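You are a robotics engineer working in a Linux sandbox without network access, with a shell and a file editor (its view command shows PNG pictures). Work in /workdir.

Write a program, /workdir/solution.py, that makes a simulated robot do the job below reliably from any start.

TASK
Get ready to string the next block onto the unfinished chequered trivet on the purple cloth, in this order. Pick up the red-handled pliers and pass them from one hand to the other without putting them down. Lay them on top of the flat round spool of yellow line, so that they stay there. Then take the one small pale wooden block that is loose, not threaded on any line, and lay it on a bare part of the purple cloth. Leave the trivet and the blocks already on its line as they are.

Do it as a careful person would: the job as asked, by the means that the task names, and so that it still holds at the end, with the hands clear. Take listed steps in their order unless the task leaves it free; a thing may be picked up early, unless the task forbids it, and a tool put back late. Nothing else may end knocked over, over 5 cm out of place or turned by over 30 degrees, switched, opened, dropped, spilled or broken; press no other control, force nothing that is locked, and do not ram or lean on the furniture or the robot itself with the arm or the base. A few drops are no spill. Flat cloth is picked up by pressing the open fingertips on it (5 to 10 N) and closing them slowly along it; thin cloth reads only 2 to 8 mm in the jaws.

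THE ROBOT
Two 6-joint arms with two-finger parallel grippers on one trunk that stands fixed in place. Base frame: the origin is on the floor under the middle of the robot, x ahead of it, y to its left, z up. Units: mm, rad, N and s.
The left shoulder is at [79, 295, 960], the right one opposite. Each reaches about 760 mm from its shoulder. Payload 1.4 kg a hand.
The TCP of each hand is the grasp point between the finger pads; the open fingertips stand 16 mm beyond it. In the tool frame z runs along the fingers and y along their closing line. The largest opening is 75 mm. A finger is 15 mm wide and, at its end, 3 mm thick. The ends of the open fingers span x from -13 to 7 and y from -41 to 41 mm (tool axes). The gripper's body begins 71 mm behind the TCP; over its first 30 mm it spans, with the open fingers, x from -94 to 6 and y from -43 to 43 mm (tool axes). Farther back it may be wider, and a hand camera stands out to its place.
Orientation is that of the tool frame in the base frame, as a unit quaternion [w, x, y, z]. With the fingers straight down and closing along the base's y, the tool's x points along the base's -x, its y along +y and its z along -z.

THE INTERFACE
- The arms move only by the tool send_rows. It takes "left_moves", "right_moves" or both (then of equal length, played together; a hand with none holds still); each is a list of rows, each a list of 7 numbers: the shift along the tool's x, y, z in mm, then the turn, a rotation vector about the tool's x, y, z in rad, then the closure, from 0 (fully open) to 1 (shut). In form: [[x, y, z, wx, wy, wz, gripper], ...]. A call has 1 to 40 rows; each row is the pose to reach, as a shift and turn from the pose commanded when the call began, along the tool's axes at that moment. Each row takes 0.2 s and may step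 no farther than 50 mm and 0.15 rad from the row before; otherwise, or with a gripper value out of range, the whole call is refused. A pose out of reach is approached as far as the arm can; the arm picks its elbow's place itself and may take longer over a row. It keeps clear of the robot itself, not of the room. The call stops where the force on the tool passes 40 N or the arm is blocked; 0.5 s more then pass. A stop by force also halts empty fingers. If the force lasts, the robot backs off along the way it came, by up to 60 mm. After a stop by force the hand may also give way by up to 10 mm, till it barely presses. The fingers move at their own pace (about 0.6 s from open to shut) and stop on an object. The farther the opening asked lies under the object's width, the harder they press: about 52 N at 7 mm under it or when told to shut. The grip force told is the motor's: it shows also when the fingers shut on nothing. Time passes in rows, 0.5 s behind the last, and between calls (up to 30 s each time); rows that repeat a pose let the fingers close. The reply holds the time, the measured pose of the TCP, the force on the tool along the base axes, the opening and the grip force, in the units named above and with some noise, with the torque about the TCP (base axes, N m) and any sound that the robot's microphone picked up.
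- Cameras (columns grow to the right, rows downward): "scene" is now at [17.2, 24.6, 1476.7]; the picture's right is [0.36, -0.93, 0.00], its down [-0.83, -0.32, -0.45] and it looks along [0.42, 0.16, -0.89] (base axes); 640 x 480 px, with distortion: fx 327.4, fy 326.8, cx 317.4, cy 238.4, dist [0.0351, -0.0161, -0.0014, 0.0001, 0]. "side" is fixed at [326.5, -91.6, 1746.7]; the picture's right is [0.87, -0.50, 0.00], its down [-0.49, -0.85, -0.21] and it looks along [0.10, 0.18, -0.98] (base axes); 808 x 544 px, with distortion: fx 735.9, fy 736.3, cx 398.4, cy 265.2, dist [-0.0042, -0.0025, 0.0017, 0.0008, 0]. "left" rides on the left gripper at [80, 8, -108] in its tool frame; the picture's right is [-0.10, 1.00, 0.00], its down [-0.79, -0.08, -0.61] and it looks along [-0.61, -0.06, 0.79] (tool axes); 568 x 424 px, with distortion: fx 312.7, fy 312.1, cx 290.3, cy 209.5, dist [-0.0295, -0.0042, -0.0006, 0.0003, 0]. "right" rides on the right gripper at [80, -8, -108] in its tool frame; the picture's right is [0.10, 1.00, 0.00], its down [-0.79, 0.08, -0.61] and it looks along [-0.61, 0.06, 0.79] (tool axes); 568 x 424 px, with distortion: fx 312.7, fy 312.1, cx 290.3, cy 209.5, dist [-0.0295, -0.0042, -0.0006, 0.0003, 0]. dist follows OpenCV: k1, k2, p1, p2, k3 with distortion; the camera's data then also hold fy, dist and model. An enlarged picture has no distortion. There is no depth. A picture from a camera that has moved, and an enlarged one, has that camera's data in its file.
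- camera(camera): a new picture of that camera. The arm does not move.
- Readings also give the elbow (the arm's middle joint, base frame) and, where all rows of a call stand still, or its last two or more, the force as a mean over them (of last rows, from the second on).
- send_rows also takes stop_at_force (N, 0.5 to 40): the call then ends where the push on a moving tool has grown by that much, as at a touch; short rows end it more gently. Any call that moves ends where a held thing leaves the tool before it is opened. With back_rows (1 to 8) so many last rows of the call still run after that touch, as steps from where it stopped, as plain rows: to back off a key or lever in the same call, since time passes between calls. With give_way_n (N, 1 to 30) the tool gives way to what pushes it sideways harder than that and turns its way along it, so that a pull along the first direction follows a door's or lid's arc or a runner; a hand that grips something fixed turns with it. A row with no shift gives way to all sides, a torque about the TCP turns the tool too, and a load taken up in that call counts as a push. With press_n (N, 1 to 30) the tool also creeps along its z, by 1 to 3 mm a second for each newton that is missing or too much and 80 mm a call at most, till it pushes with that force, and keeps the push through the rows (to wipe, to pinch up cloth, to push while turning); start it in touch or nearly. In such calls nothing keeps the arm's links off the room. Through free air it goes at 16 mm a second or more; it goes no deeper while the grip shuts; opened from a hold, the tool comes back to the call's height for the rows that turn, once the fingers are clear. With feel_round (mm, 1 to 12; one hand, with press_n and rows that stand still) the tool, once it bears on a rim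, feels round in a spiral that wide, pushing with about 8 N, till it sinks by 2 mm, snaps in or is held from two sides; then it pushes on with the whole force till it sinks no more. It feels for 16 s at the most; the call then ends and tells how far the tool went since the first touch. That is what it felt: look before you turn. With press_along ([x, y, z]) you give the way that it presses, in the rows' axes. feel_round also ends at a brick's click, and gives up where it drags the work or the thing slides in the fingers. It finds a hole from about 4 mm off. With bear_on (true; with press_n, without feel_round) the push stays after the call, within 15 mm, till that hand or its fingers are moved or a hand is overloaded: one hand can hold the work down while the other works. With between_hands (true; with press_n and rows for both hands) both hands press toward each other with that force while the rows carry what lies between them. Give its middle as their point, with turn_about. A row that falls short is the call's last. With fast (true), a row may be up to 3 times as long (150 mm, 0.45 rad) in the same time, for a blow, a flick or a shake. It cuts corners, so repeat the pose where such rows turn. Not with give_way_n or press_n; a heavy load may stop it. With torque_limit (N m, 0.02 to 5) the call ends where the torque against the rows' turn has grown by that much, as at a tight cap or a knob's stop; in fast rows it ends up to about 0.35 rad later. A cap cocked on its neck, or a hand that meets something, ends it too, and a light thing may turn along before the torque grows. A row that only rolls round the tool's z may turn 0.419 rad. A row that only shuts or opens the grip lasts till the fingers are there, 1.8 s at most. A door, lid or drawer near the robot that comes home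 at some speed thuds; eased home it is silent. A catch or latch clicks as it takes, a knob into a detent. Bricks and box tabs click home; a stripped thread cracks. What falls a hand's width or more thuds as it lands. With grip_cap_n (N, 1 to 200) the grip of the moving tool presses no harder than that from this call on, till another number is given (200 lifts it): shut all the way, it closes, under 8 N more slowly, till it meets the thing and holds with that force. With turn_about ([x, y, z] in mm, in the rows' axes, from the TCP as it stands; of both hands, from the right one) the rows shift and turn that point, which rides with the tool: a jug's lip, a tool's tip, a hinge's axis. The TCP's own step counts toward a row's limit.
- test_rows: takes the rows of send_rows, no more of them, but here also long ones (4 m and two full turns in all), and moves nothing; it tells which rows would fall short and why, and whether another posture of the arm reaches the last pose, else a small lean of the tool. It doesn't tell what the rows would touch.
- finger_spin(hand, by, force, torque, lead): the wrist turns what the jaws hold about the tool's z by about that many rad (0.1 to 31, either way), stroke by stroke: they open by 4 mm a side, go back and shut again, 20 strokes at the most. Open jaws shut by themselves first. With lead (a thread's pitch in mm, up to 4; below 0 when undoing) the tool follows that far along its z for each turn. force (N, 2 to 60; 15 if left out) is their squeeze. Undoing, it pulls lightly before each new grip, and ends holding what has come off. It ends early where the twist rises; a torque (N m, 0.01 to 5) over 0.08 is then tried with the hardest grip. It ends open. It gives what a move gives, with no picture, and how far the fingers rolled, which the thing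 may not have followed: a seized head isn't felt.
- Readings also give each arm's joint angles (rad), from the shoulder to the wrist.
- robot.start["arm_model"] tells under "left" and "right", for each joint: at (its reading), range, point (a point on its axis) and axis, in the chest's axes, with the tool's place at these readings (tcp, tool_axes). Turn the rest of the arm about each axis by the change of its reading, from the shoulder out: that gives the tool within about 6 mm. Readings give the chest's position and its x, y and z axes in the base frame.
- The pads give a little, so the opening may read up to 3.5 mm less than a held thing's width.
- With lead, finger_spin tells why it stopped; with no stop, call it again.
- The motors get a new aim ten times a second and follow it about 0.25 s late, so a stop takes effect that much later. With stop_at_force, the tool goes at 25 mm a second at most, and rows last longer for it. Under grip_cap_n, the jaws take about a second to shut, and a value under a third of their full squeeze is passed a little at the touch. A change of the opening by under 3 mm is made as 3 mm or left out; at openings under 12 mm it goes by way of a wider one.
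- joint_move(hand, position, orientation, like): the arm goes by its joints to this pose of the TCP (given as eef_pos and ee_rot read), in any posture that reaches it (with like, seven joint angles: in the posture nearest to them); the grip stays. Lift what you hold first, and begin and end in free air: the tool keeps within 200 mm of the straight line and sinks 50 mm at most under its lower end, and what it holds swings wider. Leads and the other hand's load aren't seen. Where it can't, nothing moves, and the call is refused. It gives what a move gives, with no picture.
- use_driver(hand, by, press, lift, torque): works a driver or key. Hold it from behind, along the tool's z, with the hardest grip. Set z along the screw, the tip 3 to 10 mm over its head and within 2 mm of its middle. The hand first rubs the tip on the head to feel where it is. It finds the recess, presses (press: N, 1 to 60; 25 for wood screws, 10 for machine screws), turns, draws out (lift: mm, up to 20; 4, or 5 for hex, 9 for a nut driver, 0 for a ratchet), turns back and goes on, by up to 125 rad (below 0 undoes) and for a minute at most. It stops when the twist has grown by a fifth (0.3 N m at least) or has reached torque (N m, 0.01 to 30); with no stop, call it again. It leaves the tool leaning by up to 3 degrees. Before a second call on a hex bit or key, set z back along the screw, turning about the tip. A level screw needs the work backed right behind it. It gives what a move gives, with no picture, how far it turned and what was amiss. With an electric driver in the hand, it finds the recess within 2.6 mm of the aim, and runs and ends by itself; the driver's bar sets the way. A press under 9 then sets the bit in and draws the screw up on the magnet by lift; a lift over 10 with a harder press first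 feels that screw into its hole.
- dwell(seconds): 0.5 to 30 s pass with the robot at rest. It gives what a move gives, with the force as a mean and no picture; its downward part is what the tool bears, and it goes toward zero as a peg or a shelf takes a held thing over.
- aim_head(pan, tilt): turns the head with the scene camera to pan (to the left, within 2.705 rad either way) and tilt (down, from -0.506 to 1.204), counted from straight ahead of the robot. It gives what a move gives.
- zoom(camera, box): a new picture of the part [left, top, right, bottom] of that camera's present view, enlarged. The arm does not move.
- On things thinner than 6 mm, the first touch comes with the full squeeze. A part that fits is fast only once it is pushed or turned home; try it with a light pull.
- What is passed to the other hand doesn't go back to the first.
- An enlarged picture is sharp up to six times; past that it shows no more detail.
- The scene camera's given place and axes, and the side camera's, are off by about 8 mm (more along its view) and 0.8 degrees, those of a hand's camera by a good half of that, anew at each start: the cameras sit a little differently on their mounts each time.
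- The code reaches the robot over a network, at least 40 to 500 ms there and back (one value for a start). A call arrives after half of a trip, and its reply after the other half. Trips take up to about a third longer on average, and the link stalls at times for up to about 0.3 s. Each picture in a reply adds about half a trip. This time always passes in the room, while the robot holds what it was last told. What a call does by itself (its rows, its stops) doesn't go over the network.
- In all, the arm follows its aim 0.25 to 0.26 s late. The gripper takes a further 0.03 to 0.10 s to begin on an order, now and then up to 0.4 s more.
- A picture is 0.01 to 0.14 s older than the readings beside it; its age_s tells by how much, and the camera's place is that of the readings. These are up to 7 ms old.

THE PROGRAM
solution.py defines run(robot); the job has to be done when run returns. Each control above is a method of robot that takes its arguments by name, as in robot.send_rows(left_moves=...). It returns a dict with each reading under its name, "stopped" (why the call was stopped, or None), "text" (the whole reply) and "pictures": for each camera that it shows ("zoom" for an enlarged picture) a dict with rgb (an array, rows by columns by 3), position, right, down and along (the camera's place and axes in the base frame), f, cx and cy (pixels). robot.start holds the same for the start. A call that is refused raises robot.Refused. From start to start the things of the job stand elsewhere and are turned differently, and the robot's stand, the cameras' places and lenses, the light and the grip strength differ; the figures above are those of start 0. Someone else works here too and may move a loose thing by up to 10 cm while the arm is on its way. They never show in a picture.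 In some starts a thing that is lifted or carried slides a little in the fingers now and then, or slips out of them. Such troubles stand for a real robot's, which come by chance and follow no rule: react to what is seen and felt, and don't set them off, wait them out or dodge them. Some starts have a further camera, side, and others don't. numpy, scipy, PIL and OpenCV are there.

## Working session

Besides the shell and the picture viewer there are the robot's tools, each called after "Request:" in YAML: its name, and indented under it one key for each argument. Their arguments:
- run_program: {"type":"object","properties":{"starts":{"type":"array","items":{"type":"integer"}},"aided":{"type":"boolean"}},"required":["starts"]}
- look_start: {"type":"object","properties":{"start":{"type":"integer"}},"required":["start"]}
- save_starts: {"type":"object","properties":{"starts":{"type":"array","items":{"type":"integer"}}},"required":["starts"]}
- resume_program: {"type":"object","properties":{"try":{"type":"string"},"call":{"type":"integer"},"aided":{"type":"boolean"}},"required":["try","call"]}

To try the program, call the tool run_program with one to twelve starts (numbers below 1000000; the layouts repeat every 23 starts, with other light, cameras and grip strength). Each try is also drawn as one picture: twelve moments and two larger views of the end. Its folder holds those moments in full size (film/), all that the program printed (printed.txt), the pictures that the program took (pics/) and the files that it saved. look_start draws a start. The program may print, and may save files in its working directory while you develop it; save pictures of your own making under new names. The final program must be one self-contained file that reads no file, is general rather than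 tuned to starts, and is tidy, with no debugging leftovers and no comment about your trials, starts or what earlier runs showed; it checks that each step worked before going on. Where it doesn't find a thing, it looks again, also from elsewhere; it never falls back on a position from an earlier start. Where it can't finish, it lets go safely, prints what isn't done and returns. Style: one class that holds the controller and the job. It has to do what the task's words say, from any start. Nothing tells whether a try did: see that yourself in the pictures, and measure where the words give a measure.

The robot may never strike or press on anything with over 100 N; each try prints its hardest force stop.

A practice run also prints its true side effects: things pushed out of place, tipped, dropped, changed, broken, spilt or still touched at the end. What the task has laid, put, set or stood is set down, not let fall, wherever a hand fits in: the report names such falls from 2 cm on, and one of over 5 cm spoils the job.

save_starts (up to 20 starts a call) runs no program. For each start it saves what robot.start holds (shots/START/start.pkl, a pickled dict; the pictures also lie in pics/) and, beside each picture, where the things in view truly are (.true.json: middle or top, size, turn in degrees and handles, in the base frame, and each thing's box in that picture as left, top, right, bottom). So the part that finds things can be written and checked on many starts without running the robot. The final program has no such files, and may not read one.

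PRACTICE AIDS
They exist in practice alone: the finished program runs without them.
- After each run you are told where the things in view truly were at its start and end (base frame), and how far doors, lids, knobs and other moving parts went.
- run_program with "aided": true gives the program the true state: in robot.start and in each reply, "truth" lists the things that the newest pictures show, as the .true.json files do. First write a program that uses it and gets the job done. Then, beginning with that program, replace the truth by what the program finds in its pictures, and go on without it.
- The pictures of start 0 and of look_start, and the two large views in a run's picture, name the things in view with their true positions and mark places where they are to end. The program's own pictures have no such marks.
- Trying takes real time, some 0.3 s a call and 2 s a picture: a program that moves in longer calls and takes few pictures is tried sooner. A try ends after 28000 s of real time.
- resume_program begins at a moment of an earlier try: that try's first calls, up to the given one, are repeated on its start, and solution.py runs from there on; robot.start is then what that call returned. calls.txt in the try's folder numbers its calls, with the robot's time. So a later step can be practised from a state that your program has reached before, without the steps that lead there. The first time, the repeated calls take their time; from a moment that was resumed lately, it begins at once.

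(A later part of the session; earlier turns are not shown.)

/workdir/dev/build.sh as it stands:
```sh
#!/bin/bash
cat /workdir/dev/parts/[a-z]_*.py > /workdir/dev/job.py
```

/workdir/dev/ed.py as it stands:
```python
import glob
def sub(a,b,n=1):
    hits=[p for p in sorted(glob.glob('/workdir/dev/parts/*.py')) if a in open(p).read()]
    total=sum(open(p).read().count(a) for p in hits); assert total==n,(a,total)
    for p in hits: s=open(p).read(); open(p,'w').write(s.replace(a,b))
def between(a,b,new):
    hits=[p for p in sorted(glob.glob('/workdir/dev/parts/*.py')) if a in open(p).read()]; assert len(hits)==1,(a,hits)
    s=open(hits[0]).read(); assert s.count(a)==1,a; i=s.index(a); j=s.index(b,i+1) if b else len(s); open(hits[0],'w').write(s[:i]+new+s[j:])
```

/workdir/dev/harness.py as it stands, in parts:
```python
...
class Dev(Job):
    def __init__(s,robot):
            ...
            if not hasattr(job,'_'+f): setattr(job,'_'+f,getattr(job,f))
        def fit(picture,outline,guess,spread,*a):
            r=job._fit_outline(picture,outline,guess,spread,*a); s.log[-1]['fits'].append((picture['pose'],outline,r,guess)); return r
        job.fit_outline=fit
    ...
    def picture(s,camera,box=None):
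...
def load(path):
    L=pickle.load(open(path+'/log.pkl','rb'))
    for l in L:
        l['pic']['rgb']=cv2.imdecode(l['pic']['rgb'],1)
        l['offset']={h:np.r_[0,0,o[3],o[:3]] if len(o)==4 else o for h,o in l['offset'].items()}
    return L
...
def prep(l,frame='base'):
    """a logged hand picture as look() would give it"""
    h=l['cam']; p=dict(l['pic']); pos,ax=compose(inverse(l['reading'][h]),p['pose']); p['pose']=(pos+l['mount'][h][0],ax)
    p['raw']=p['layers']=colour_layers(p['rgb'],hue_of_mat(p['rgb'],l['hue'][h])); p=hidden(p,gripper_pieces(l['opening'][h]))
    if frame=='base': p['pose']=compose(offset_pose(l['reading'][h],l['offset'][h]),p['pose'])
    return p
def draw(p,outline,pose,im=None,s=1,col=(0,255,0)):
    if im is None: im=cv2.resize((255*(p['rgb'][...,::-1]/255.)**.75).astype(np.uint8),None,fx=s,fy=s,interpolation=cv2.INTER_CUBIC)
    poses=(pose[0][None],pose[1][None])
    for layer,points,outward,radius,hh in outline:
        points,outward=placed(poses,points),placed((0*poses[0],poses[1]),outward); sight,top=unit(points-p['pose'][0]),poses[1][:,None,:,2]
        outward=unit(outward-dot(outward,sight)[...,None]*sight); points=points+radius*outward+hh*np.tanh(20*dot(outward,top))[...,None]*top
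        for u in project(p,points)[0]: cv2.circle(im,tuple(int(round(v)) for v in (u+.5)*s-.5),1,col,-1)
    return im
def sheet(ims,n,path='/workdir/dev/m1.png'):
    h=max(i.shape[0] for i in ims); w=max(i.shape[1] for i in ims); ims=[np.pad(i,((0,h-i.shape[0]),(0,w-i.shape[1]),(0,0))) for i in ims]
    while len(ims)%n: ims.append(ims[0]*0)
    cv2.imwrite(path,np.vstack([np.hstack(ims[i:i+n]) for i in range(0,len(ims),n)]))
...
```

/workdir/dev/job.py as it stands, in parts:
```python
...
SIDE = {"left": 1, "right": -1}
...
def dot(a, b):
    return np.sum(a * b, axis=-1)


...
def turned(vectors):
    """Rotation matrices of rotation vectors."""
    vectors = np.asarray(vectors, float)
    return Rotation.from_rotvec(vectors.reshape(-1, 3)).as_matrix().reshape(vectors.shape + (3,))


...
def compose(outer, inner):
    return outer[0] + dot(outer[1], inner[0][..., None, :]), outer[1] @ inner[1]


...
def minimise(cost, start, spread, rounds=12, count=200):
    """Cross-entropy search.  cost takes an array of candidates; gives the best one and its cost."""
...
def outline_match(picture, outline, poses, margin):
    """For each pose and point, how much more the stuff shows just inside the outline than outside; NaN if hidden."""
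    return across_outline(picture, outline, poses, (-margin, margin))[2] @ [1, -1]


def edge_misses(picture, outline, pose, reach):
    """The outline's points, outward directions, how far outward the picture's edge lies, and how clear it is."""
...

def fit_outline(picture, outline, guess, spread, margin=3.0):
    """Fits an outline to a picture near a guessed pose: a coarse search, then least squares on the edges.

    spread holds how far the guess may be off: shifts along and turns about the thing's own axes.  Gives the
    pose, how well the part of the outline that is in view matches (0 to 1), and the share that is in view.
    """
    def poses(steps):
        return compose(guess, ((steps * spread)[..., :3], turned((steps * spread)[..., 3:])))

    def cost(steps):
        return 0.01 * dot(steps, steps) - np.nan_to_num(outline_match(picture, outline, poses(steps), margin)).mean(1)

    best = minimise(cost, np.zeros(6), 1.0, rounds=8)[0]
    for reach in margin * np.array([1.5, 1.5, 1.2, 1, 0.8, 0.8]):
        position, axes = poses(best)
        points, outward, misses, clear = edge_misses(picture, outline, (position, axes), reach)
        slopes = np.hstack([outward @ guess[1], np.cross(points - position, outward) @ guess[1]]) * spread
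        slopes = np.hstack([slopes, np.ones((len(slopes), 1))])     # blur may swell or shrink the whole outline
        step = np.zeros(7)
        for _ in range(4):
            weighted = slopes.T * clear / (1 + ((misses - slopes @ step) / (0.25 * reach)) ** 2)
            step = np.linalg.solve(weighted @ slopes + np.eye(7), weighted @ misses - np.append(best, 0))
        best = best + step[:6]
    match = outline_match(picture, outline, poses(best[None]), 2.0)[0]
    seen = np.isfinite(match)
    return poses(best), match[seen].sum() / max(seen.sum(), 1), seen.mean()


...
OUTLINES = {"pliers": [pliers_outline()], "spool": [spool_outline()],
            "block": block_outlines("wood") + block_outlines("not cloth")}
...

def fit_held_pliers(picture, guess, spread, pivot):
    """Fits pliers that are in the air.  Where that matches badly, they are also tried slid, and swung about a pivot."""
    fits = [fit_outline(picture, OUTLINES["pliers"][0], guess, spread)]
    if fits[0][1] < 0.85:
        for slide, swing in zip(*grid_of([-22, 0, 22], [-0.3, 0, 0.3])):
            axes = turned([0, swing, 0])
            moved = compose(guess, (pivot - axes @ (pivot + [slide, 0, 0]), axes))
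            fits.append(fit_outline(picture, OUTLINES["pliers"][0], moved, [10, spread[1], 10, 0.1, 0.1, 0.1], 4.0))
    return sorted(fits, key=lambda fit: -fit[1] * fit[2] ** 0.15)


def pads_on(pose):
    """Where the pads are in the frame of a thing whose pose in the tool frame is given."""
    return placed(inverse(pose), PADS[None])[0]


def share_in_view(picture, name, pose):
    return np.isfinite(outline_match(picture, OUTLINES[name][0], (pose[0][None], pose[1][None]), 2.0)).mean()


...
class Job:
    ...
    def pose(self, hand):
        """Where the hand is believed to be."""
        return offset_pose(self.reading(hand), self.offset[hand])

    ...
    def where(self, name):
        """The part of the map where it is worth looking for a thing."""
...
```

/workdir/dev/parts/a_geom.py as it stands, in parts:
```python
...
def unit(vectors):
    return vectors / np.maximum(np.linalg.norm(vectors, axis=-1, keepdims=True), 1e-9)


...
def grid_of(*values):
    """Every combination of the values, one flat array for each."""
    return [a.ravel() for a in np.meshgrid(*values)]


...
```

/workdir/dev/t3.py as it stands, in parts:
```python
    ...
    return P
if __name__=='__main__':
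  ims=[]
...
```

View /workdir/dev/m1.png

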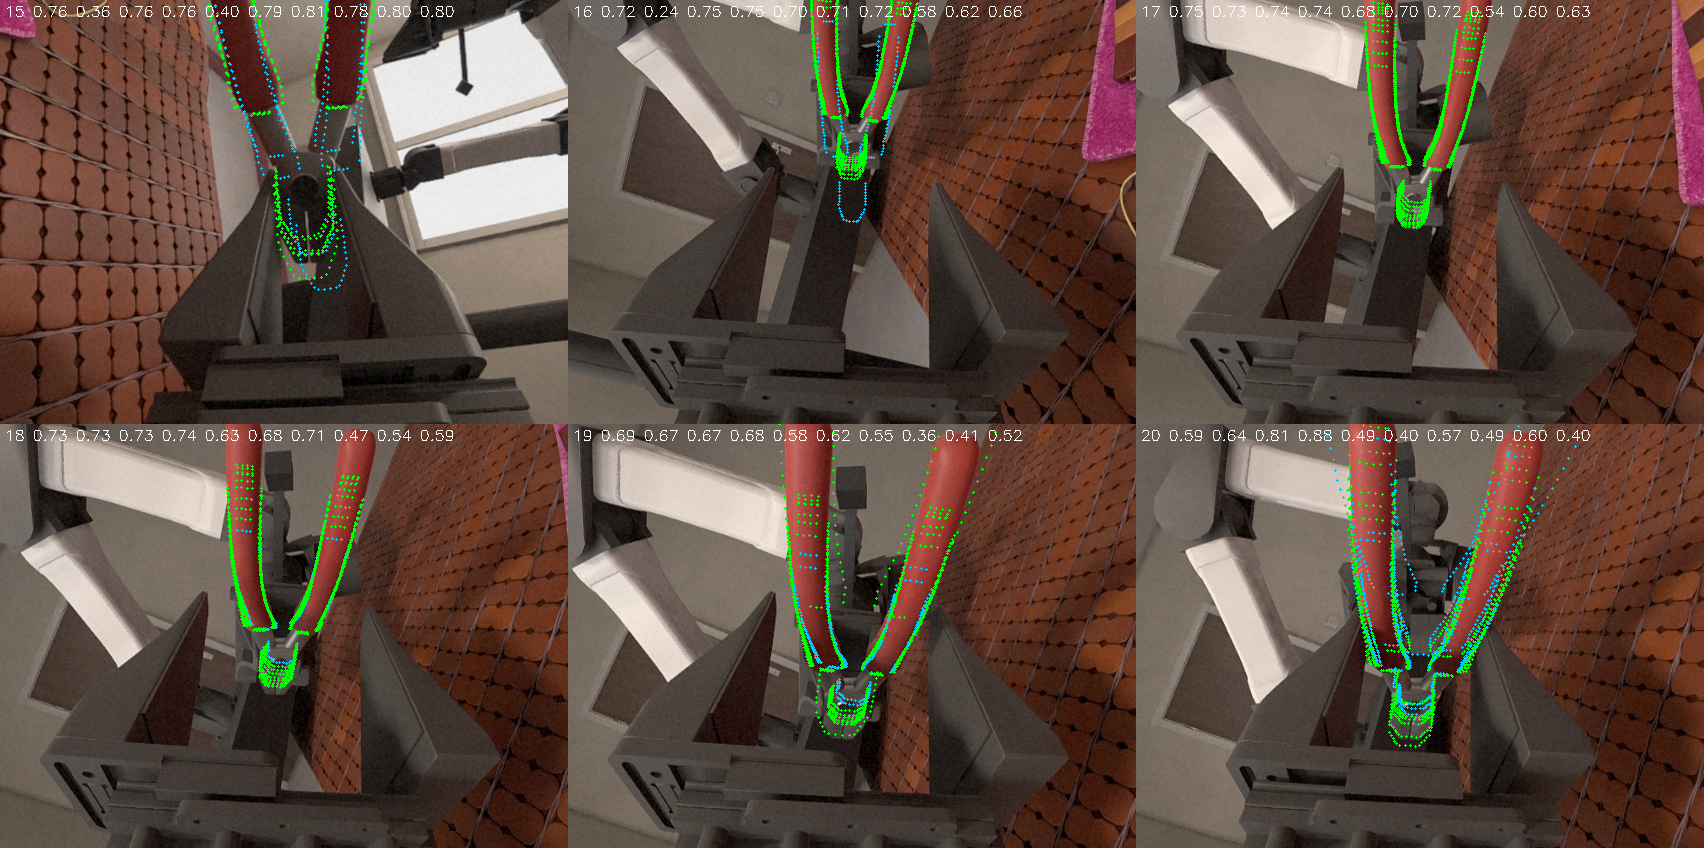

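```bash
cd /workdir; cat > dev/t6.py <<'E'
import sys; sys.path.insert(0,'/workdir/dev')
from harness import *
import job, glob
from multiprocessing import Pool
O=OUTLINES['pliers'][0]
def cases():
    out=[]
    for run in sorted(glob.glob('/workdir/runs/01[2-3]_start*')):
        L=load(run)
        for i,l in enumerate(L):
            if l['cam'] in SIDE and l['fits'] and any(h and h[0]=='pliers' for h in l['held'].values()) and len(l['fits'][0][1])==len(O):
                out.append((run[-10:].replace('start',''),i,l))
    return out
def score(p,pose,unseen):
    m=outline_match(p,O,(pose[0][None],pose[1][None]),2.0)[0]; s=np.isfinite(m); return np.where(s,m,unseen).mean(),m[s].mean(),s.mean()
def best_fit(p,g,unseen):
    res=[]
    for margin,spread in ((4.0,[14,5,14,.06,.2,.08]),):
      for seed in range(4):
        sp=np.array(spread); g2=compose(g,(np.zeros(3),turned([0,[-.2,0,.2,0][seed],0])))
        poses=lambda st: compose(g2,((st*sp)[...,:3],turned((st*sp)[...,3:])))
        c=lambda st,mg: 0.002*dot(st,st)-np.nan_to_num(outline_match(p,O,poses(st),mg),nan=unseen).mean(1)
        b=minimise(lambda st:c(st,3.),np.zeros(6),1.0,rounds=14,count=300)[0]
        b=minimise(lambda st:c(st,1.5),b,.3,rounds=14,count=300)[0]
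        res.append(poses(b))
    return max(res,key=lambda r:score(p,r,unseen)[0])
def one(c):
    run,i,l=c; p=prep(l,'tool'); g=l['fits'][0][3]; old=max(l['fits'][:10],key=lambda f:f[2][1]*f[2][2]**.15 if len(f[1])==len(O) else 0)[2][0]
    b=best_fit(p,g,.6)
    f=lambda r:'%s %.2f (%.2f %.2f %.2f)'%(r[0].round(),r[1][2,0],*score(p,r,.6))
    return (run,i,b),'%s %2d %s %-9s old %s  best %s'%(run,i,l['cam'][0],l['tag'].split('/')[-1][:9],f(old),f(b))
if __name__=='__main__':
    with Pool(6) as P: R=P.map(one,cases())
    pickle.dump([r[0] for r in R],open('/workdir/dev/t6.pkl','wb'))
    for r in R: print(r[1])
E
nproc; time OMP_NUM_THREADS=1 python dev/t6.py | sed 's/\[ */[/g; s/\. / /g; s/  */ /g'
```

```text
2
012_3 11 l pick_up old [46 -1 3.] 0.13 (0.74 0.96 0.41) best [46 -1 4.] 0.11 (0.74 0.96 0.41)
012_3 12 l hand_over old [44 -4 7.] 0.25 (0.71 0.85 0.45) best [43 -3 10.] 0.31 (0.71 0.83 0.46)
012_3 13 r hand_over old [24 8 118.] 0.53 (0.67 0.69 0.74) best [29 7 117.] 0.71 (0.68 0.71 0.78)
012_3 14 r hand_over old [14 -1 66.] 0.36 (0.71 0.74 0.80) best [13 -1 68.] 0.39 (0.72 0.75 0.82)
012_3 15 r hand_over old [-3 1 38.] 0.41 (0.72 0.72 0.95) best [4 1 34.] 0.45 (0.74 0.75 0.92)
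012_3 16 r hand_over old [-5 1 11.] 0.38 (0.72 0.72 0.95) best [7 1 -2.] 0.24 (0.78 0.81 0.83)
012_3 17 r hand_over old [-2 1 7.] 0.39 (0.70 0.72 0.82) best [15 0 -9.] 0.15 (0.76 0.85 0.64)
012_3 18 r put_down old [4 1 -1.] 0.29 (0.87 0.95 0.79) best [6 1 -0.] 0.27 (0.90 0.98 0.78)
012_3 19 r put_down old [6 1 -1.] 0.29 (0.88 0.96 0.79) best [7 1 -2.] 0.27 (0.90 0.99 0.78)
012_3 20 r put_down old [3 1 -2.] 0.30 (0.89 0.97 0.77) best [5 0 -2.] 0.28 (0.89 0.99 0.76)
012_3 21 r put_down old [4 1 -1.] 0.29 (0.89 0.97 0.78) best [6 0 -2.] 0.28 (0.90 0.99 0.78)
012_5 16 l pick_up old [49 -1 15.] -0.13 (0.75 1.00 0.38) best [48 -2 17.] -0.16 (0.75 1.00 0.38)
012_5 17 l hand_over old [48 -2 17.] -0.13 (0.68 0.81 0.38) best [49 -2 19.] -0.61 (0.69 0.84 0.38)
012_5 18 r hand_over old [33 -1 118.] 0.64 (0.68 0.71 0.66) best [41 -1 102.] 0.62 (0.65 0.69 0.59)
012_5 19 r hand_over old [-3 3 77.] 0.58 (0.71 0.72 0.98) best [9 2 63.] 0.55 (0.78 0.80 0.90)
012_5 20 r hand_over old [-11 1 45.] 0.56 (0.68 0.68 1.00) best [4 0 31.] 0.53 (0.80 0.81 0.95)
012_5 21 r hand_over old [-8 1 7.] 0.51 (0.69 0.69 0.95) best [-1 -0 4.] 0.53 (0.76 0.77 0.93)
012_5 22 r hand_over old [-18 4 19.] 0.60 (0.72 0.73 0.94) best [-17 4 18.] 0.59 (0.73 0.74 0.93)
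012_5 23 r hand_over old [-18 2 18.] 0.60 (0.67 0.69 0.79) best [-16 1 18.] 0.60 (0.70 0.72 0.80)
012_5 24 r put_down old [-16 2 18.] 0.61 (0.73 0.76 0.79) best [-17 2 18.] 0.61 (0.73 0.76 0.79)
012_5 25 r put_down old [-18 1 17.] 0.59 (0.64 0.65 0.78) best [-16 1 19.] 0.62 (0.72 0.75 0.79)
012_5 26 r put_down old [-19 1 15.] 0.57 (0.61 0.61 0.78) best [-16 1 18.] 0.62 (0.73 0.76 0.79)
012_5 27 r put_down old [-19 0 15.] 0.57 (0.68 0.71 0.78) best [-17 1 17.] 0.60 (0.75 0.79 0.78)
012_5 33 r lay_plier old [-19 2 17.] 0.58 (0.64 0.65 0.78) best [-15 1 17.] 0.63 (0.69 0.72 0.79)
012_5 34 r lay_plier old [-17 1 19.] 0.62 (0.69 0.72 0.80) best [-8 0 11.] 0.61 (0.72 0.75 0.81)
012_5 35 r lay_plier old [-13 2 18.] 0.65 (0.66 0.67 0.79) best [-14 3 19.] 0.65 (0.69 0.71 0.79)
012_5 36 r lay_plier old [-17 1 19.] 0.61 (0.67 0.69 0.79) best [-15 1 19.] 0.63 (0.69 0.71 0.80)
012_5 42 r put_down old [-17 1 18.] 0.62 (0.74 0.78 0.79) best [-16 2 18.] 0.62 (0.75 0.79 0.79)
012_5 43 r put_down old [-17 2 19.] 0.62 (0.71 0.74 0.79) best [-16 2 19.] 0.62 (0.73 0.76 0.80)
012_5 44 r put_down old [-16 1 17.] 0.62 (0.69 0.71 0.79) best [-16 1 18.] 0.63 (0.70 0.73 0.79)
012_5 45 r put_down old [-18 -0 14.] 0.59 (0.63 0.64 0.78) best [-18 1 17.] 0.61 (0.72 0.75 0.78)
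012_8 67 l pick_up old [47 -5 22.] -0.25 (0.73 0.98 0.34) best [48 -5 22.] -0.25 (0.73 0.99 0.34)
012_8 68 l hand_over old [48 -4 23.] -0.45 (0.59 0.58 0.34) best [49 -5 24.] -0.66 (0.60 0.60 0.33)
012_8 69 r hand_over old [16 -8 138.] 0.35 (0.70 0.74 0.73) best [17 -8 135.] 0.35 (0.70 0.74 0.73)
012_8 70 r hand_over old [-15 12 67.] 0.22 (0.79 0.80 0.98) best [-11 12 69.] 0.32 (0.76 0.77 0.97)
012_8 71 r hand_over old [-22 10 42.] 0.33 (0.74 0.74 1.00) best [-19 11 44.] 0.39 (0.76 0.76 1.00)
012_8 72 r hand_over old [-17 -0 13.] 0.37 (0.69 0.69 0.99) best [-14 0 16.] 0.45 (0.78 0.78 1.00)
012_8 73 r hand_over old [-17 -0 13.] 0.38 (0.72 0.74 0.82) best [-15 0 15.] 0.41 (0.71 0.73 0.84)
012_8 74 r put_down old [-16 -1 12.] 0.39 (0.70 0.72 0.83) best [-13 0 15.] 0.44 (0.73 0.76 0.83)
012_8 75 r put_down old [-16 -0 12.] 0.38 (0.71 0.73 0.82) best [-13 0 14.] 0.44 (0.74 0.77 0.83)
012_8 76 r put_down old [-16 -1 12.] 0.38 (0.75 0.79 0.82) best [-14 -0 14.] 0.44 (0.77 0.80 0.82)
012_8 82 r lay_plier old [-17 0 13.] 0.39 (0.72 0.74 0.82) best [-15 0 12.] 0.40 (0.74 0.77 0.82)
012_8 83 r lay_plier old [-16 0 14.] 0.41 (0.73 0.76 0.81) best [-14 -0 15.] 0.44 (0.77 0.80 0.83)
012_8 84 r put_down old [-14 0 15.] 0.44 (0.71 0.74 0.82) best [-14 0 16.] 0.44 (0.72 0.75 0.83)
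012_8 85 r put_down old [-16 -0 12.] 0.41 (0.66 0.67 0.81) best [-14 0 16.] 0.44 (0.72 0.75 0.82)
012_8 86 r put_down old [-16 -0 13.] 0.41 (0.71 0.74 0.81) best [-15 0 13.] 0.41 (0.76 0.79 0.82)
012_8 87 r put_down old [-16 -1 13.] 0.41 (0.75 0.78 0.82) best [-15 -1 15.] 0.44 (0.77 0.80 0.82)
013_3 11 l pick_up old [46 -1 3.] 0.13 (0.74 0.95 0.40) best [46 -2 3.] 0.12 (0.74 0.95 0.41)
013_3 12 l hand_over old [46 -3 4.] 0.14 (0.70 0.85 0.42) best [43 -3 9.] 0.30 (0.71 0.83 0.46)
013_3 13 r hand_over old [-5 5 120.] 0.34 (0.78 0.79 0.93) best [-5 5 122.] 0.39 (0.80 0.81 0.95)
013_3 14 r hand_over old [-17 2 74.] 0.25 (0.71 0.71 1.00) best [-11 2 67.] 0.13 (0.77 0.78 0.95)
013_3 15 r hand_over old [-23 0 42.] 0.25 (0.70 0.70 1.00) best [-10 -0 28.] 0.04 (0.78 0.80 0.92)
013_3 16 r hand_over old [-27 -2 14.] 0.29 (0.72 0.73 0.93) best [-10 -2 4.] 0.14 (0.81 0.85 0.85)
013_3 17 r hand_over old [-12 0 -0.] 0.14 (0.78 0.86 0.68) best [-5 0 -5.] 0.02 (0.83 0.96 0.63)
013_3 18 r put_down old [-18 0 6.] 0.21 (0.80 0.89 0.70) best [-9 0 -2.] 0.08 (0.86 0.99 0.65)
013_3 19 r put_down old [-23 0 10.] 0.25 (0.78 0.86 0.72) best [-9 -0 -2.] 0.13 (0.86 0.99 0.66)
013_3 20 r put_down old [-16 0 4.] 0.16 (0.83 0.93 0.70) best [-9 0 -1.] 0.11 (0.86 0.99 0.66)
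013_3 21 r put_down old [-18 0 6.] 0.21 (0.82 0.91 0.71) best [-7 0 -3.] 0.11 (0.86 1.00 0.66)
013_5 16 l pick_up old [49 2 14.] -0.12 (0.74 0.99 0.36) best [47 2 19.] -0.16 (0.75 1.00 0.38)
013_5 17 l hand_over old [48 2 18.] -0.14 (0.68 0.82 0.38) best [49 2 19.] -0.60 (0.68 0.83 0.37)
013_5 18 r hand_over old [32 6 120.] 0.61 (0.66 0.69 0.68) best [34 5 114.] 0.58 (0.67 0.70 0.66)
013_5 19 r hand_over old [-7 6 81.] 0.60 (0.62 0.62 1.00) best [6 5 65.] 0.59 (0.74 0.75 0.95)
013_5 20 r hand_over old [-11 -1 44.] 0.54 (0.65 0.65 1.00) best [3 -2 31.] 0.56 (0.77 0.78 0.95)
013_5 21 r hand_over old [-9 1 8.] 0.54 (0.63 0.63 0.94) best [-5 0 8.] 0.59 (0.74 0.75 0.94)
013_5 22 r hand_over old [-23 -0 19.] 0.57 (0.56 0.56 0.94) best [-18 2 19.] 0.61 (0.72 0.73 0.94)
013_5 23 l hand_over old [47 2 19.] 0.04 (0.69 0.82 0.39) best [50 2 18.] -0.53 (0.69 0.86 0.35)
013_5 24 r hand_over old [27 4 115.] 0.71 (0.64 0.65 0.79) best [36 4 101.] 0.76 (0.68 0.71 0.74)
013_5 25 r hand_over old [-0 2 80.] 0.60 (0.67 0.67 0.98) best [11 2 68.] 0.66 (0.73 0.74 0.95)
013_5 26 r hand_over old [-5 -2 36.] 0.51 (0.66 0.66 0.98) best [2 -2 35.] 0.60 (0.78 0.78 0.98)
013_5 27 r hand_over old [-18 9 17.] 0.58 (0.59 0.59 0.91) best [-14 6 19.] 0.63 (0.72 0.73 0.92)
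013_5 28 r hand_over old [-20 -8 20.] 0.57 (0.59 0.59 0.92) best [-16 -6 21.] 0.61 (0.73 0.74 0.94)
013_5 29 r hand_over old [-22 1 22.] 0.57 (0.61 0.61 0.96) best [-15 2 20.] 0.62 (0.75 0.76 0.95)
013_5 30 r hand_over old [-21 0 21.] 0.57 (0.65 0.66 0.80) best [-16 1 22.] 0.63 (0.71 0.74 0.81)
013_5 31 r put_down old [-21 1 21.] 0.58 (0.63 0.64 0.80) best [-16 1 21.] 0.61 (0.75 0.78 0.81)
013_5 32 r put_down old [-17 1 20.] 0.61 (0.79 0.83 0.81) best [-12 -0 16.] 0.60 (0.81 0.85 0.81)
013_5 33 r put_down old [-16 1 19.] 0.61 (0.84 0.91 0.79) best [-18 1 20.] 0.61 (0.84 0.91 0.79)
013_5 34 r put_down old [-16 1 19.] 0.61 (0.79 0.83 0.79) best [-18 1 21.] 0.61 (0.78 0.83 0.79)
013_7 11 l pick_up old [48 1 15.] -0.12 (0.72 0.96 0.34) best [48 1 16.] -0.13 (0.73 0.97 0.34)
013_7 12 l hand_over old [46 0 12.] -0.35 (0.67 0.83 0.32) best [46 0 15.] -0.47 (0.68 0.85 0.32)
013_7 13 l hand_over old [47 0 12.] -0.20 (0.67 0.80 0.34) best [47 0 14.] -0.44 (0.69 0.88 0.32)
013_7 14 l hand_over old [47 0 12.] -0.41 (0.69 0.87 0.32) best [46 0 12.] -0.77 (0.70 0.85 0.38)
013_7 15 l hand_over old [45 -0 15.] 0.09 (0.67 0.79 0.37) best [48 0 14.] -0.55 (0.68 0.87 0.32)
013_7 16 r hand_over old [5 -0 113.] 0.43 (0.74 0.75 0.89) best [11 -1 110.] 0.55 (0.74 0.76 0.89)
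013_7 17 r hand_over old [-13 -3 73.] 0.30 (0.75 0.76 0.98) best [-8 -4 68.] 0.19 (0.81 0.82 0.95)
013_7 18 r hand_over old [-25 -1 45.] 0.29 (0.74 0.74 1.00) best [-11 -1 36.] 0.17 (0.79 0.79 0.98)
013_7 19 r hand_over old [-27 2 11.] 0.27 (0.68 0.69 0.89) best [-9 1 3.] 0.18 (0.82 0.85 0.86)
013_7 20 r hand_over old [-12 0 -2.] 0.12 (0.78 0.87 0.67) best [-6 0 -6.] 0.02 (0.83 0.95 0.65)
013_7 21 r put_down old [-22 1 7.] 0.23 (0.80 0.89 0.71) best [-9 0 -3.] 0.12 (0.88 1.00 0.69)
013_7 22 r put_down old [-25 0 10.] 0.26 (0.80 0.87 0.71) best [-9 -0 -3.] 0.10 (0.86 0.98 0.68)
013_7 23 r put_down old [-10 0 -3.] 0.09 (0.85 0.97 0.68) best [-9 0 -3.] 0.11 (0.87 0.99 0.69)
013_7 24 r put_down old [-24 1 9.] 0.25 (0.79 0.87 0.71) best [-9 0 -3.] 0.12 (0.87 0.99 0.69)
013_8 22 l pick_up old [50 -4 13.] -0.14 (0.70 0.93 0.32) best [49 -4 15.] -0.58 (0.71 0.95 0.31)
013_8 23 l hand_over old [50 -3 16.] -0.14 (0.63 0.68 0.32) best [48 -3 21.] -0.70 (0.66 0.79 0.34)
013_8 24 r hand_over old [6 -2 137.] 0.29 (0.73 0.76 0.81) best [6 -1 137.] 0.28 (0.74 0.77 0.81)
013_8 25 r hand_over old [-20 18 83.] 0.39 (0.73 0.73 1.00) best [-10 17 71.] 0.24 (0.80 0.81 0.95)
013_8 26 r hand_over old [-22 -1 47.] 0.41 (0.70 0.70 1.00) best [-9 -2 33.] 0.25 (0.78 0.79 0.95)
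013_8 27 r hand_over old [-21 -0 16.] 0.35 (0.67 0.67 1.00) best [-6 -0 3.] 0.20 (0.81 0.83 0.90)
013_8 28 r hand_over old [-14 -0 7.] 0.31 (0.65 0.66 0.81) best [-1 -0 -3.] 0.15 (0.79 0.87 0.70)
013_8 29 r put_down old [-14 0 6.] 0.29 (0.67 0.68 0.81) best [-4 -0 -1.] 0.16 (0.81 0.89 0.73)
013_8 30 r put_down old [-13 0 5.] 0.27 (0.71 0.74 0.80) best [-3 -0 -2.] 0.16 (0.82 0.90 0.73)
013_8 31 r put_down old [-11 -0 4.] 0.25 (0.79 0.85 0.78) best [-7 -1 2.] 0.20 (0.83 0.91 0.75)
013_8 32 r put_down old [-10 -1 3.] 0.24 (0.83 0.90 0.77) best [-7 -1 1.] 0.21 (0.86 0.95 0.75)
real	2m53.282s
user	5m34.493s
sys	0m1.876s
```

```bash
cd /workdir; python - <<'E'
import sys; sys.path.insert(0,'/workdir/dev')
from ed import *
sub('''def fit_outline(picture, outline, guess, spread, margin=3.0):''','''def fit_outline(picture, outline, guess, spread, margin=3.0, unseen=0.0):''')
sub('''    spread holds how far the guess may be off: shifts along and turns about the thing's own axes.  Gives the
    pose, how well the part of the outline that is in view matches (0 to 1), and the share that is in view.
''','''    spread holds how far the guess may be off: shifts along and turns about the thing's own axes; unseen is what
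    a point out of view counts for.  Gives the pose, how well the part of the outline that is in view matches
    (0 to 1), and the share that is in view.
''')
sub('''        return 0.01 * dot(steps, steps) - np.nan_to_num(outline_match(picture, outline, poses(steps), margin)).mean(1)
''','''        match = np.nan_to_num(outline_match(picture, outline, poses(steps), margin), nan=unseen)
        return 0.01 * dot(steps, steps) - match.mean(1)
''')
between('def fit_held_pliers(','def pads_on(','''def fit_held_pliers(picture, guess, spread, pivot):
    """Fits of pliers that are in the air, the best first.

    Where the guess matches badly, they are also tried nearer and farther, slid, and swung about a pivot.
    """
    outline, unseen = OUTLINES["pliers"][0], 0.65
    fits = [fit_outline(picture, outline, guess, spread, unseen=unseen)]
    if fits[0][1] < 0.95:
        sight = unit(guess[0] - picture["pose"][0])
        guesses = [(guess[0] + depth * sight, guess[1]) for depth in (-16, 16)]
        for slide, swing in zip(*grid_of([-22, 0, 22], [-0.3, 0, 0.3])):
            axes = turned([0, swing, 0])
            guesses.append(compose(guess, (pivot - axes @ (pivot + [slide, 0, 0]), axes)))
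        fits += [fit_outline(picture, outline, other, [12, spread[1], 12, 0.1, 0.15, 0.1], unseen=unseen)
                 for other in guesses]
    return sorted(fits, key=lambda fit: (unseen - fit[1]) * fit[2] - 0.025 * (fit is fits[0]))


''')
E
sed -i 's/def fit(picture,outline,guess,spread,\*a):/def fit(picture,outline,guess,spread,*a,**k):/; s/r=job._fit_outline(picture,outline,guess,spread,\*a);/r=job._fit_outline(picture,outline,guess,spread,*a,**k);/' dev/harness.py
dev/build.sh
cat > dev/t7.py <<'E'
import sys; sys.path.insert(0,'/workdir/dev')
from t6 import *
REF={(r,i):b for r,i,b in pickle.load(open('/workdir/dev/t6.pkl','rb'))}
def two(c):
    run,i,l=c; p=prep(l,'tool'); g=l['fits'][0][3]; own=bool(l['held'][l['cam']]); t=time.time()
    fits=fit_held_pliers(p,g,[6,4,5,.05,.1,.1] if own else np.repeat([15,.1] if g[0][2]>90 else [5,.04],3),pads_on(g) if own else np.array([50,0,0.]))
    f=lambda r:'%s %.2f (%.2f)'%(r[0].round(),r[1][2,0],score(p,r,.6)[0]); b=REF[run,i]; r=fits[0][0]
    return '%s %2d %s %d guess %s new %s ref %s'%(run,i,l['cam'][0],own,f(g),f(r),f(b)),np.linalg.norm(r[0]-b[0]),abs(r[1][2,0]-b[1][2,0]),time.time()-t
if __name__=='__main__':
    with Pool(2) as P: R=P.map(two,[c for c in cases() if (c[0],c[1]) in REF])
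    for r in R:
        if r[1]>5 or r[2]>.09: print(r[0])
    print(np.median([r[1:] for r in R],0),np.mean([r[1:] for r in R],0))
E
time OMP_NUM_THREADS=1 python dev/t7.py | sed 's/\[ */[/g; s/\. / /g; s/  */ /g'
```

```text
012_3 12 l 1 guess [46 -1 3.] 0.13 (0.53) new [46 -3 4.] 0.14 (0.71) ref [43 -3 10.] 0.31 (0.71)
012_3 13 r 0 guess [19 1 106.] 0.37 (0.19) new [24 8 118.] 0.52 (0.67) ref [29 7 117.] 0.71 (0.68)
012_3 15 r 0 guess [2 -0 34.] 0.35 (0.71) new [-3 1 38.] 0.41 (0.72) ref [4 1 34.] 0.45 (0.74)
012_3 16 r 0 guess [-3 1 7.] 0.35 (0.72) new [-5 2 10.] 0.39 (0.70) ref [7 1 -2.] 0.24 (0.78)
012_3 17 r 1 guess [-5 1 11.] 0.38 (0.67) new [-4 1 9.] 0.41 (0.64) ref [15 0 -9.] 0.15 (0.76)
012_5 17 l 1 guess [49 -1 15.] -0.13 (0.62) new [48 -2 17.] -0.12 (0.68) ref [49 -2 19.] -0.61 (0.69)
012_5 18 r 0 guess [14 -0 113.] 0.57 (0.19) new [33 -1 118.] 0.65 (0.67) ref [41 -1 102.] 0.62 (0.65)
012_5 19 r 0 guess [-0 -0 78.] 0.57 (0.34) new [-3 3 77.] 0.58 (0.71) ref [9 2 63.] 0.55 (0.78)
012_5 20 r 0 guess [-10 1 46.] 0.57 (0.68) new [-12 1 45.] 0.57 (0.67) ref [4 0 31.] 0.53 (0.80)
012_5 21 r 0 guess [-19 1 19.] 0.57 (0.56) new [-8 0 6.] 0.51 (0.68) ref [-1 -0 4.] 0.53 (0.76)
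012_5 34 r 1 guess [-19 0 15.] 0.57 (0.48) new [-16 1 19.] 0.62 (0.69) ref [-8 0 11.] 0.61 (0.72)
012_8 68 l 1 guess [47 -5 22.] -0.25 (0.50) new [48 -4 23.] -0.23 (0.59) ref [49 -5 24.] -0.66 (0.60)
012_8 70 r 0 guess [-10 2 73.] 0.36 (0.01) new [-23 12 78.] 0.36 (0.70) ref [-11 12 69.] 0.32 (0.76)
013_3 12 l 1 guess [46 -1 3.] 0.13 (0.59) new [46 -3 5.] 0.15 (0.70) ref [43 -3 9.] 0.30 (0.71)
013_3 13 r 0 guess [-10 1 111.] 0.24 (0.45) new [-8 5 127.] 0.42 (0.77) ref [-5 5 122.] 0.39 (0.80)
013_3 14 r 0 guess [-16 1 72.] 0.24 (0.72) new [-18 2 74.] 0.26 (0.71) ref [-11 2 67.] 0.13 (0.77)
013_3 15 r 0 guess [-20 -1 38.] 0.24 (0.71) new [-23 0 42.] 0.26 (0.70) ref [-10 -0 28.] 0.04 (0.78)
013_3 16 r 0 guess [-22 -3 12.] 0.24 (0.77) new [-28 -2 14.] 0.29 (0.72) ref [-10 -2 4.] 0.14 (0.81)
013_3 17 r 1 guess [-27 -2 14.] 0.29 (0.32) new [-14 0 2.] 0.17 (0.77) ref [-5 0 -5.] 0.02 (0.83)
013_3 18 r 1 guess [-12 0 -0.] 0.14 (0.83) new [-18 0 6.] 0.21 (0.80) ref [-9 0 -2.] 0.08 (0.86)
013_3 19 r 1 guess [-18 0 6.] 0.21 (0.81) new [-17 -0 3.] 0.18 (0.81) ref [-9 -0 -2.] 0.13 (0.86)
013_3 20 r 1 guess [-23 0 10.] 0.25 (0.79) new [-19 0 6.] 0.21 (0.83) ref [-9 0 -1.] 0.11 (0.86)
013_5 16 l 1 guess [49 0 16.] -0.14 (0.56) new [49 2 14.] -0.12 (0.74) ref [47 2 19.] -0.16 (0.75)
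013_5 17 l 1 guess [49 2 14.] -0.12 (0.61) new [49 2 17.] -0.14 (0.68) ref [49 2 19.] -0.60 (0.68)
013_5 18 r 0 guess [10 2 115.] 0.58 (0.21) new [32 6 119.] 0.60 (0.66) ref [34 5 114.] 0.58 (0.67)
013_5 19 r 0 guess [-2 2 78.] 0.57 (0.19) new [-7 6 80.] 0.59 (0.62) ref [6 5 65.] 0.59 (0.74)
013_5 20 r 0 guess [-11 -1 47.] 0.57 (0.64) new [-17 -0 51.] 0.60 (0.64) ref [3 -2 31.] 0.56 (0.77)
013_5 23 l 1 guess [48 2 18.] -0.14 (0.68) new [49 2 17.] -0.15 (0.68) ref [50 2 18.] -0.53 (0.69)
013_5 24 r 0 guess [10 -2 116.] 0.57 (0.14) new [27 4 114.] 0.71 (0.65) ref [36 4 101.] 0.76 (0.68)
013_5 25 r 0 guess [-2 -0 77.] 0.58 (0.39) new [-2 2 81.] 0.62 (0.65) ref [11 2 68.] 0.66 (0.73)
013_5 26 r 0 guess [-11 -2 49.] 0.58 (0.52) new [-4 -2 36.] 0.52 (0.66) ref [2 -2 35.] 0.60 (0.78)
013_5 27 r 0 guess [-20 3 20.] 0.57 (0.45) new [-18 9 17.] 0.58 (0.59) ref [-14 6 19.] 0.63 (0.72)
013_5 28 r 0 guess [-18 -2 21.] 0.57 (0.35) new [-21 -4 20.] 0.56 (0.57) ref [-16 -6 21.] 0.61 (0.73)
013_5 29 r 0 guess [-21 -1 20.] 0.57 (0.52) new [-21 1 21.] 0.57 (0.60) ref [-15 2 20.] 0.62 (0.75)
013_5 30 r 1 guess [-22 1 22.] 0.57 (0.56) new [-21 0 21.] 0.57 (0.65) ref [-16 1 22.] 0.63 (0.71)
013_5 32 r 1 guess [-21 0 21.] 0.57 (0.60) new [-17 1 20.] 0.61 (0.79) ref [-12 -0 16.] 0.60 (0.81)
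013_7 12 l 1 guess [48 1 15.] -0.12 (0.61) new [46 0 14.] -0.12 (0.66) ref [46 0 15.] -0.47 (0.68)
013_7 13 l 1 guess [45 0 15.] 0.07 (0.64) new [46 0 14.] -0.03 (0.67) ref [47 0 14.] -0.44 (0.69)
013_7 14 l 1 guess [47 0 12.] -0.20 (0.67) new [46 0 13.] -0.18 (0.66) ref [46 0 12.] -0.77 (0.70)
013_7 15 l 1 guess [45 0 15.] 0.02 (0.65) new [46 0 14.] -0.01 (0.66) ref [48 0 14.] -0.55 (0.68)
013_7 16 r 0 guess [-11 -0 109.] 0.24 (0.32) new [3 -0 117.] 0.49 (0.71) ref [11 -1 110.] 0.55 (0.74)
013_7 17 r 0 guess [-13 -4 71.] 0.25 (0.74) new [-13 -3 73.] 0.30 (0.75) ref [-8 -4 68.] 0.19 (0.81)
013_7 18 r 0 guess [-20 -1 40.] 0.24 (0.75) new [-24 -1 44.] 0.28 (0.73) ref [-11 -1 36.] 0.17 (0.79)
013_7 19 r 0 guess [-24 1 10.] 0.24 (0.75) new [-28 2 12.] 0.27 (0.69) ref [-9 1 3.] 0.18 (0.82)
013_7 20 r 1 guess [-27 2 11.] 0.27 (0.66) new [-17 1 2.] 0.19 (0.75) ref [-6 0 -6.] 0.02 (0.83)
013_7 21 r 1 guess [-17 1 2.] 0.18 (0.80) new [-22 1 7.] 0.23 (0.80) ref [-9 0 -3.] 0.12 (0.88)
013_7 22 r 1 guess [-22 1 7.] 0.23 (0.81) new [-25 0 10.] 0.26 (0.79) ref [-9 -0 -3.] 0.10 (0.86)
013_7 23 r 1 guess [-25 0 10.] 0.26 (0.79) new [-20 1 5.] 0.22 (0.81) ref [-9 0 -3.] 0.11 (0.87)
013_8 22 l 1 guess [49 -0 16.] -0.13 (0.49) new [50 -4 13.] -0.14 (0.70) ref [49 -4 15.] -0.58 (0.71)
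013_8 23 l 1 guess [50 -4 13.] -0.14 (0.53) new [50 -3 16.] -0.14 (0.63) ref [48 -3 21.] -0.70 (0.66)
013_8 25 r 0 guess [-14 3 74.] 0.36 (-0.29) new [-18 18 81.] 0.38 (0.73) ref [-10 17 71.] 0.24 (0.80)
013_8 26 r 0 guess [-16 -3 42.] 0.36 (0.44) new [-21 -2 44.] 0.40 (0.69) ref [-9 -2 33.] 0.25 (0.78)
013_8 27 r 0 guess [-22 0 15.] 0.36 (0.62) new [-22 0 17.] 0.38 (0.64) ref [-6 -0 3.] 0.20 (0.81)
013_8 28 r 1 guess [-21 -0 16.] 0.35 (0.64) new [-19 0 11.] 0.36 (0.59) ref [-1 -0 -3.] 0.15 (0.79)
013_8 29 r 1 guess [-14 -0 7.] 0.31 (0.66) new [-14 0 6.] 0.29 (0.66) ref [-4 -0 -1.] 0.16 (0.81)
013_8 30 r 1 guess [-14 0 6.] 0.29 (0.69) new [-16 1 8.] 0.31 (0.66) ref [-3 -0 -2.] 0.16 (0.82)
013_8 31 r 1 guess [-13 0 5.] 0.27 (0.75) new [-14 0 7.] 0.30 (0.72) ref [-7 -1 2.] 0.20 (0.83)
013_8 32 r 1 guess [-11 -0 4.] 0.25 (0.81) new [-12 -1 4.] 0.25 (0.82) ref [-7 -1 1.] 0.21 (0.86)
[4.46 0.04 3.94] [7.28 0.1 3.8 ]
real	3m24.678s
user	6m29.893s
sys	0m1.777s
```

```bash
cd /workdir; cat > dev/t8.py <<'E'
import sys; sys.path.insert(0,'/workdir/dev')
from t6 import *
REF={(r,i):b for r,i,b in pickle.load(open('/workdir/dev/t6.pkl','rb'))}
C={(c[0],c[1]):c[2] for c in cases()}
ims=[]
for k in [('013_7',21),('013_3',19),('012_3',18),('013_7',18),('013_8',27),('013_5',33)]:
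    p=prep(C[k],'tool'); b=REF[k]
    pts,out,miss,clear=edge_misses(p,O,b,3.5); n=0; print(k,b[0])
    for part in O[:-1]:
        m=len(part[1]); s=slice(n,n+m); n+=m
        print('  ',' '.join('%4.1f'%x if c>.5 else '   .' for x,c in list(zip(miss[s],clear[s]))[::2]))
    ims.append(draw(p,O,b,s=2)[:700,300:900])
sheet(ims,3)
E
python dev/t8.py; python -c "
import json;print([t for t in json.load(open('/workdir/shots/0/pics/000_scene.true.json')) if t['name']=='pliers'])" 2>&1 | tail -1
```

```text
('013_7', 21) [-8.75  0.35 -3.23]
   -1.5 -0.6 -0.7 -0.9 -0.6 -0.7 -0.8 -0.8    .    .    .    .    .    .    .    .
    0.4 -0.1 -0.3  0.1 -0.2 -0.0 -0.0 -0.1  0.2  0.4  0.5  0.5  0.9  0.9 -0.4 -0.5
      .    .
    0.9  1.0
   -0.1 -0.1 -0.5 -0.2 -0.2 -0.1  0.1  0.5  0.8  0.8  0.7  0.8  0.9  0.9 -0.2 -1.0
   -0.5 -0.3 -0.3 -0.5 -0.5 -0.5 -0.4 -0.4  0.2    .    .    .    .    .    .    .
      .    .
    0.6  1.1
('013_3', 19) [-9.38 -0.24 -1.85]
   -0.8 -0.8 -0.8 -0.5 -2.9 -0.7 -0.7 -0.7    .    .    .    .    .    .    .    .
    0.2  0.1 -0.1 -0.2 -0.6 -0.6  0.2  0.2  0.1  0.2  0.2 -0.1  0.1  1.0 -0.4 -0.6
      .    .
    0.6  1.0
   -0.3  0.1 -0.3 -0.4 -0.6 -0.2  0.1  0.2  0.2  0.2  0.3 -0.0  1.0  1.1 -0.5 -1.2
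   -0.2 -0.3 -0.4  0.1 -0.7 -0.4 -0.5 -0.8    .    .    .    .    .    .    .    .
      .    .
    0.5  0.9
('012_3', 18) [ 5.51  0.67 -0.34]
      .    .  1.2  1.1  0.9  0.7  0.5  0.5  0.7  0.5  0.1    .    .    .    .    .
      .    . -0.9 -0.9 -0.9 -1.2 -0.5 -0.3 -0.5 -0.3 -0.5  0.9  1.0  1.2  0.0  0.1
      .    .
    1.0  0.9
      . -0.3 -0.3  0.0 -0.4 -0.6  0.1  0.2  0.3  0.4  0.6  1.4  1.4  1.2 -0.4 -2.2
      .  0.7  0.7  0.7  0.8  0.7  0.9  0.8  0.5  0.7  1.0    .    .    .    .    .
      .    .
    0.3  1.0
('013_7', 18) [-11.32  -0.89  35.61]
    0.4  0.4  0.3  0.2  0.4  0.6  0.5  0.3  0.4  0.2  0.4  0.1  0.1  0.2 -0.1  1.0
   -0.2 -0.3 -0.3 -0.2 -0.2 -0.4 -0.2 -0.5 -0.4 -0.5 -0.4 -0.4 -0.4  0.5  0.2 -0.0
      .    .
      .    .
   -0.4 -0.5 -0.6 -0.5 -0.6 -0.6  0.0  0.6  0.2  0.1  0.0 -0.0  0.1 -0.1  0.3 -0.6
    0.7  0.7  0.6  0.6  0.4  0.4  0.4  0.9  0.7  0.7  0.7  0.1  0.1 -0.4 -0.7  0.1
      .    .
    2.6    .
('013_8', 27) [-5.95 -0.34  2.73]
      .  1.1  1.3  1.7 -0.3  0.8  0.6  0.9  0.6  0.6  0.5 -0.1 -0.5 -1.1 -1.3 -0.7
   -0.5 -0.7 -0.7 -0.7 -0.4 -0.8 -0.6    .    .  0.1 -0.1  0.2  0.7  0.5 -0.5 -1.3
      .    .
    0.9  1.1
   -0.6 -1.1 -1.0 -1.0 -0.8 -0.5 -0.1  0.1  0.4  0.4  0.6  1.0  1.4  1.5 -0.0 -1.1
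    0.9  0.9  0.8  1.2  1.1  0.9  0.6  0.5  0.4    .    . -0.1 -0.4 -0.7 -1.1 -1.0
      .    .
    0.5  1.3
('013_5', 33) [-17.55   0.83  20.42]
   -0.9 -0.3 -0.5 -0.3 -0.2    .    .    .    .    .    .    .    .    .    . -1.1
    0.7  0.5  0.6  0.3 -0.2 -0.3 -0.4 -0.4 -0.6 -0.7 -0.8 -0.2 -0.4 -0.6 -1.0 -0.9
   -1.2  0.8
      .    .
   -0.5 -0.3 -0.3 -0.2 -0.4 -0.0 -0.5  0.1 -0.0  0.0 -0.2  0.9  1.6  0.6 -0.9 -1.2
    0.6  1.1  0.7  0.7  0.8    .    .    .    .    .    .    .    .    .    . -0.1
    0.8  0.7
    2.5    .
TypeError: string indices must be integers, not 'str'
```

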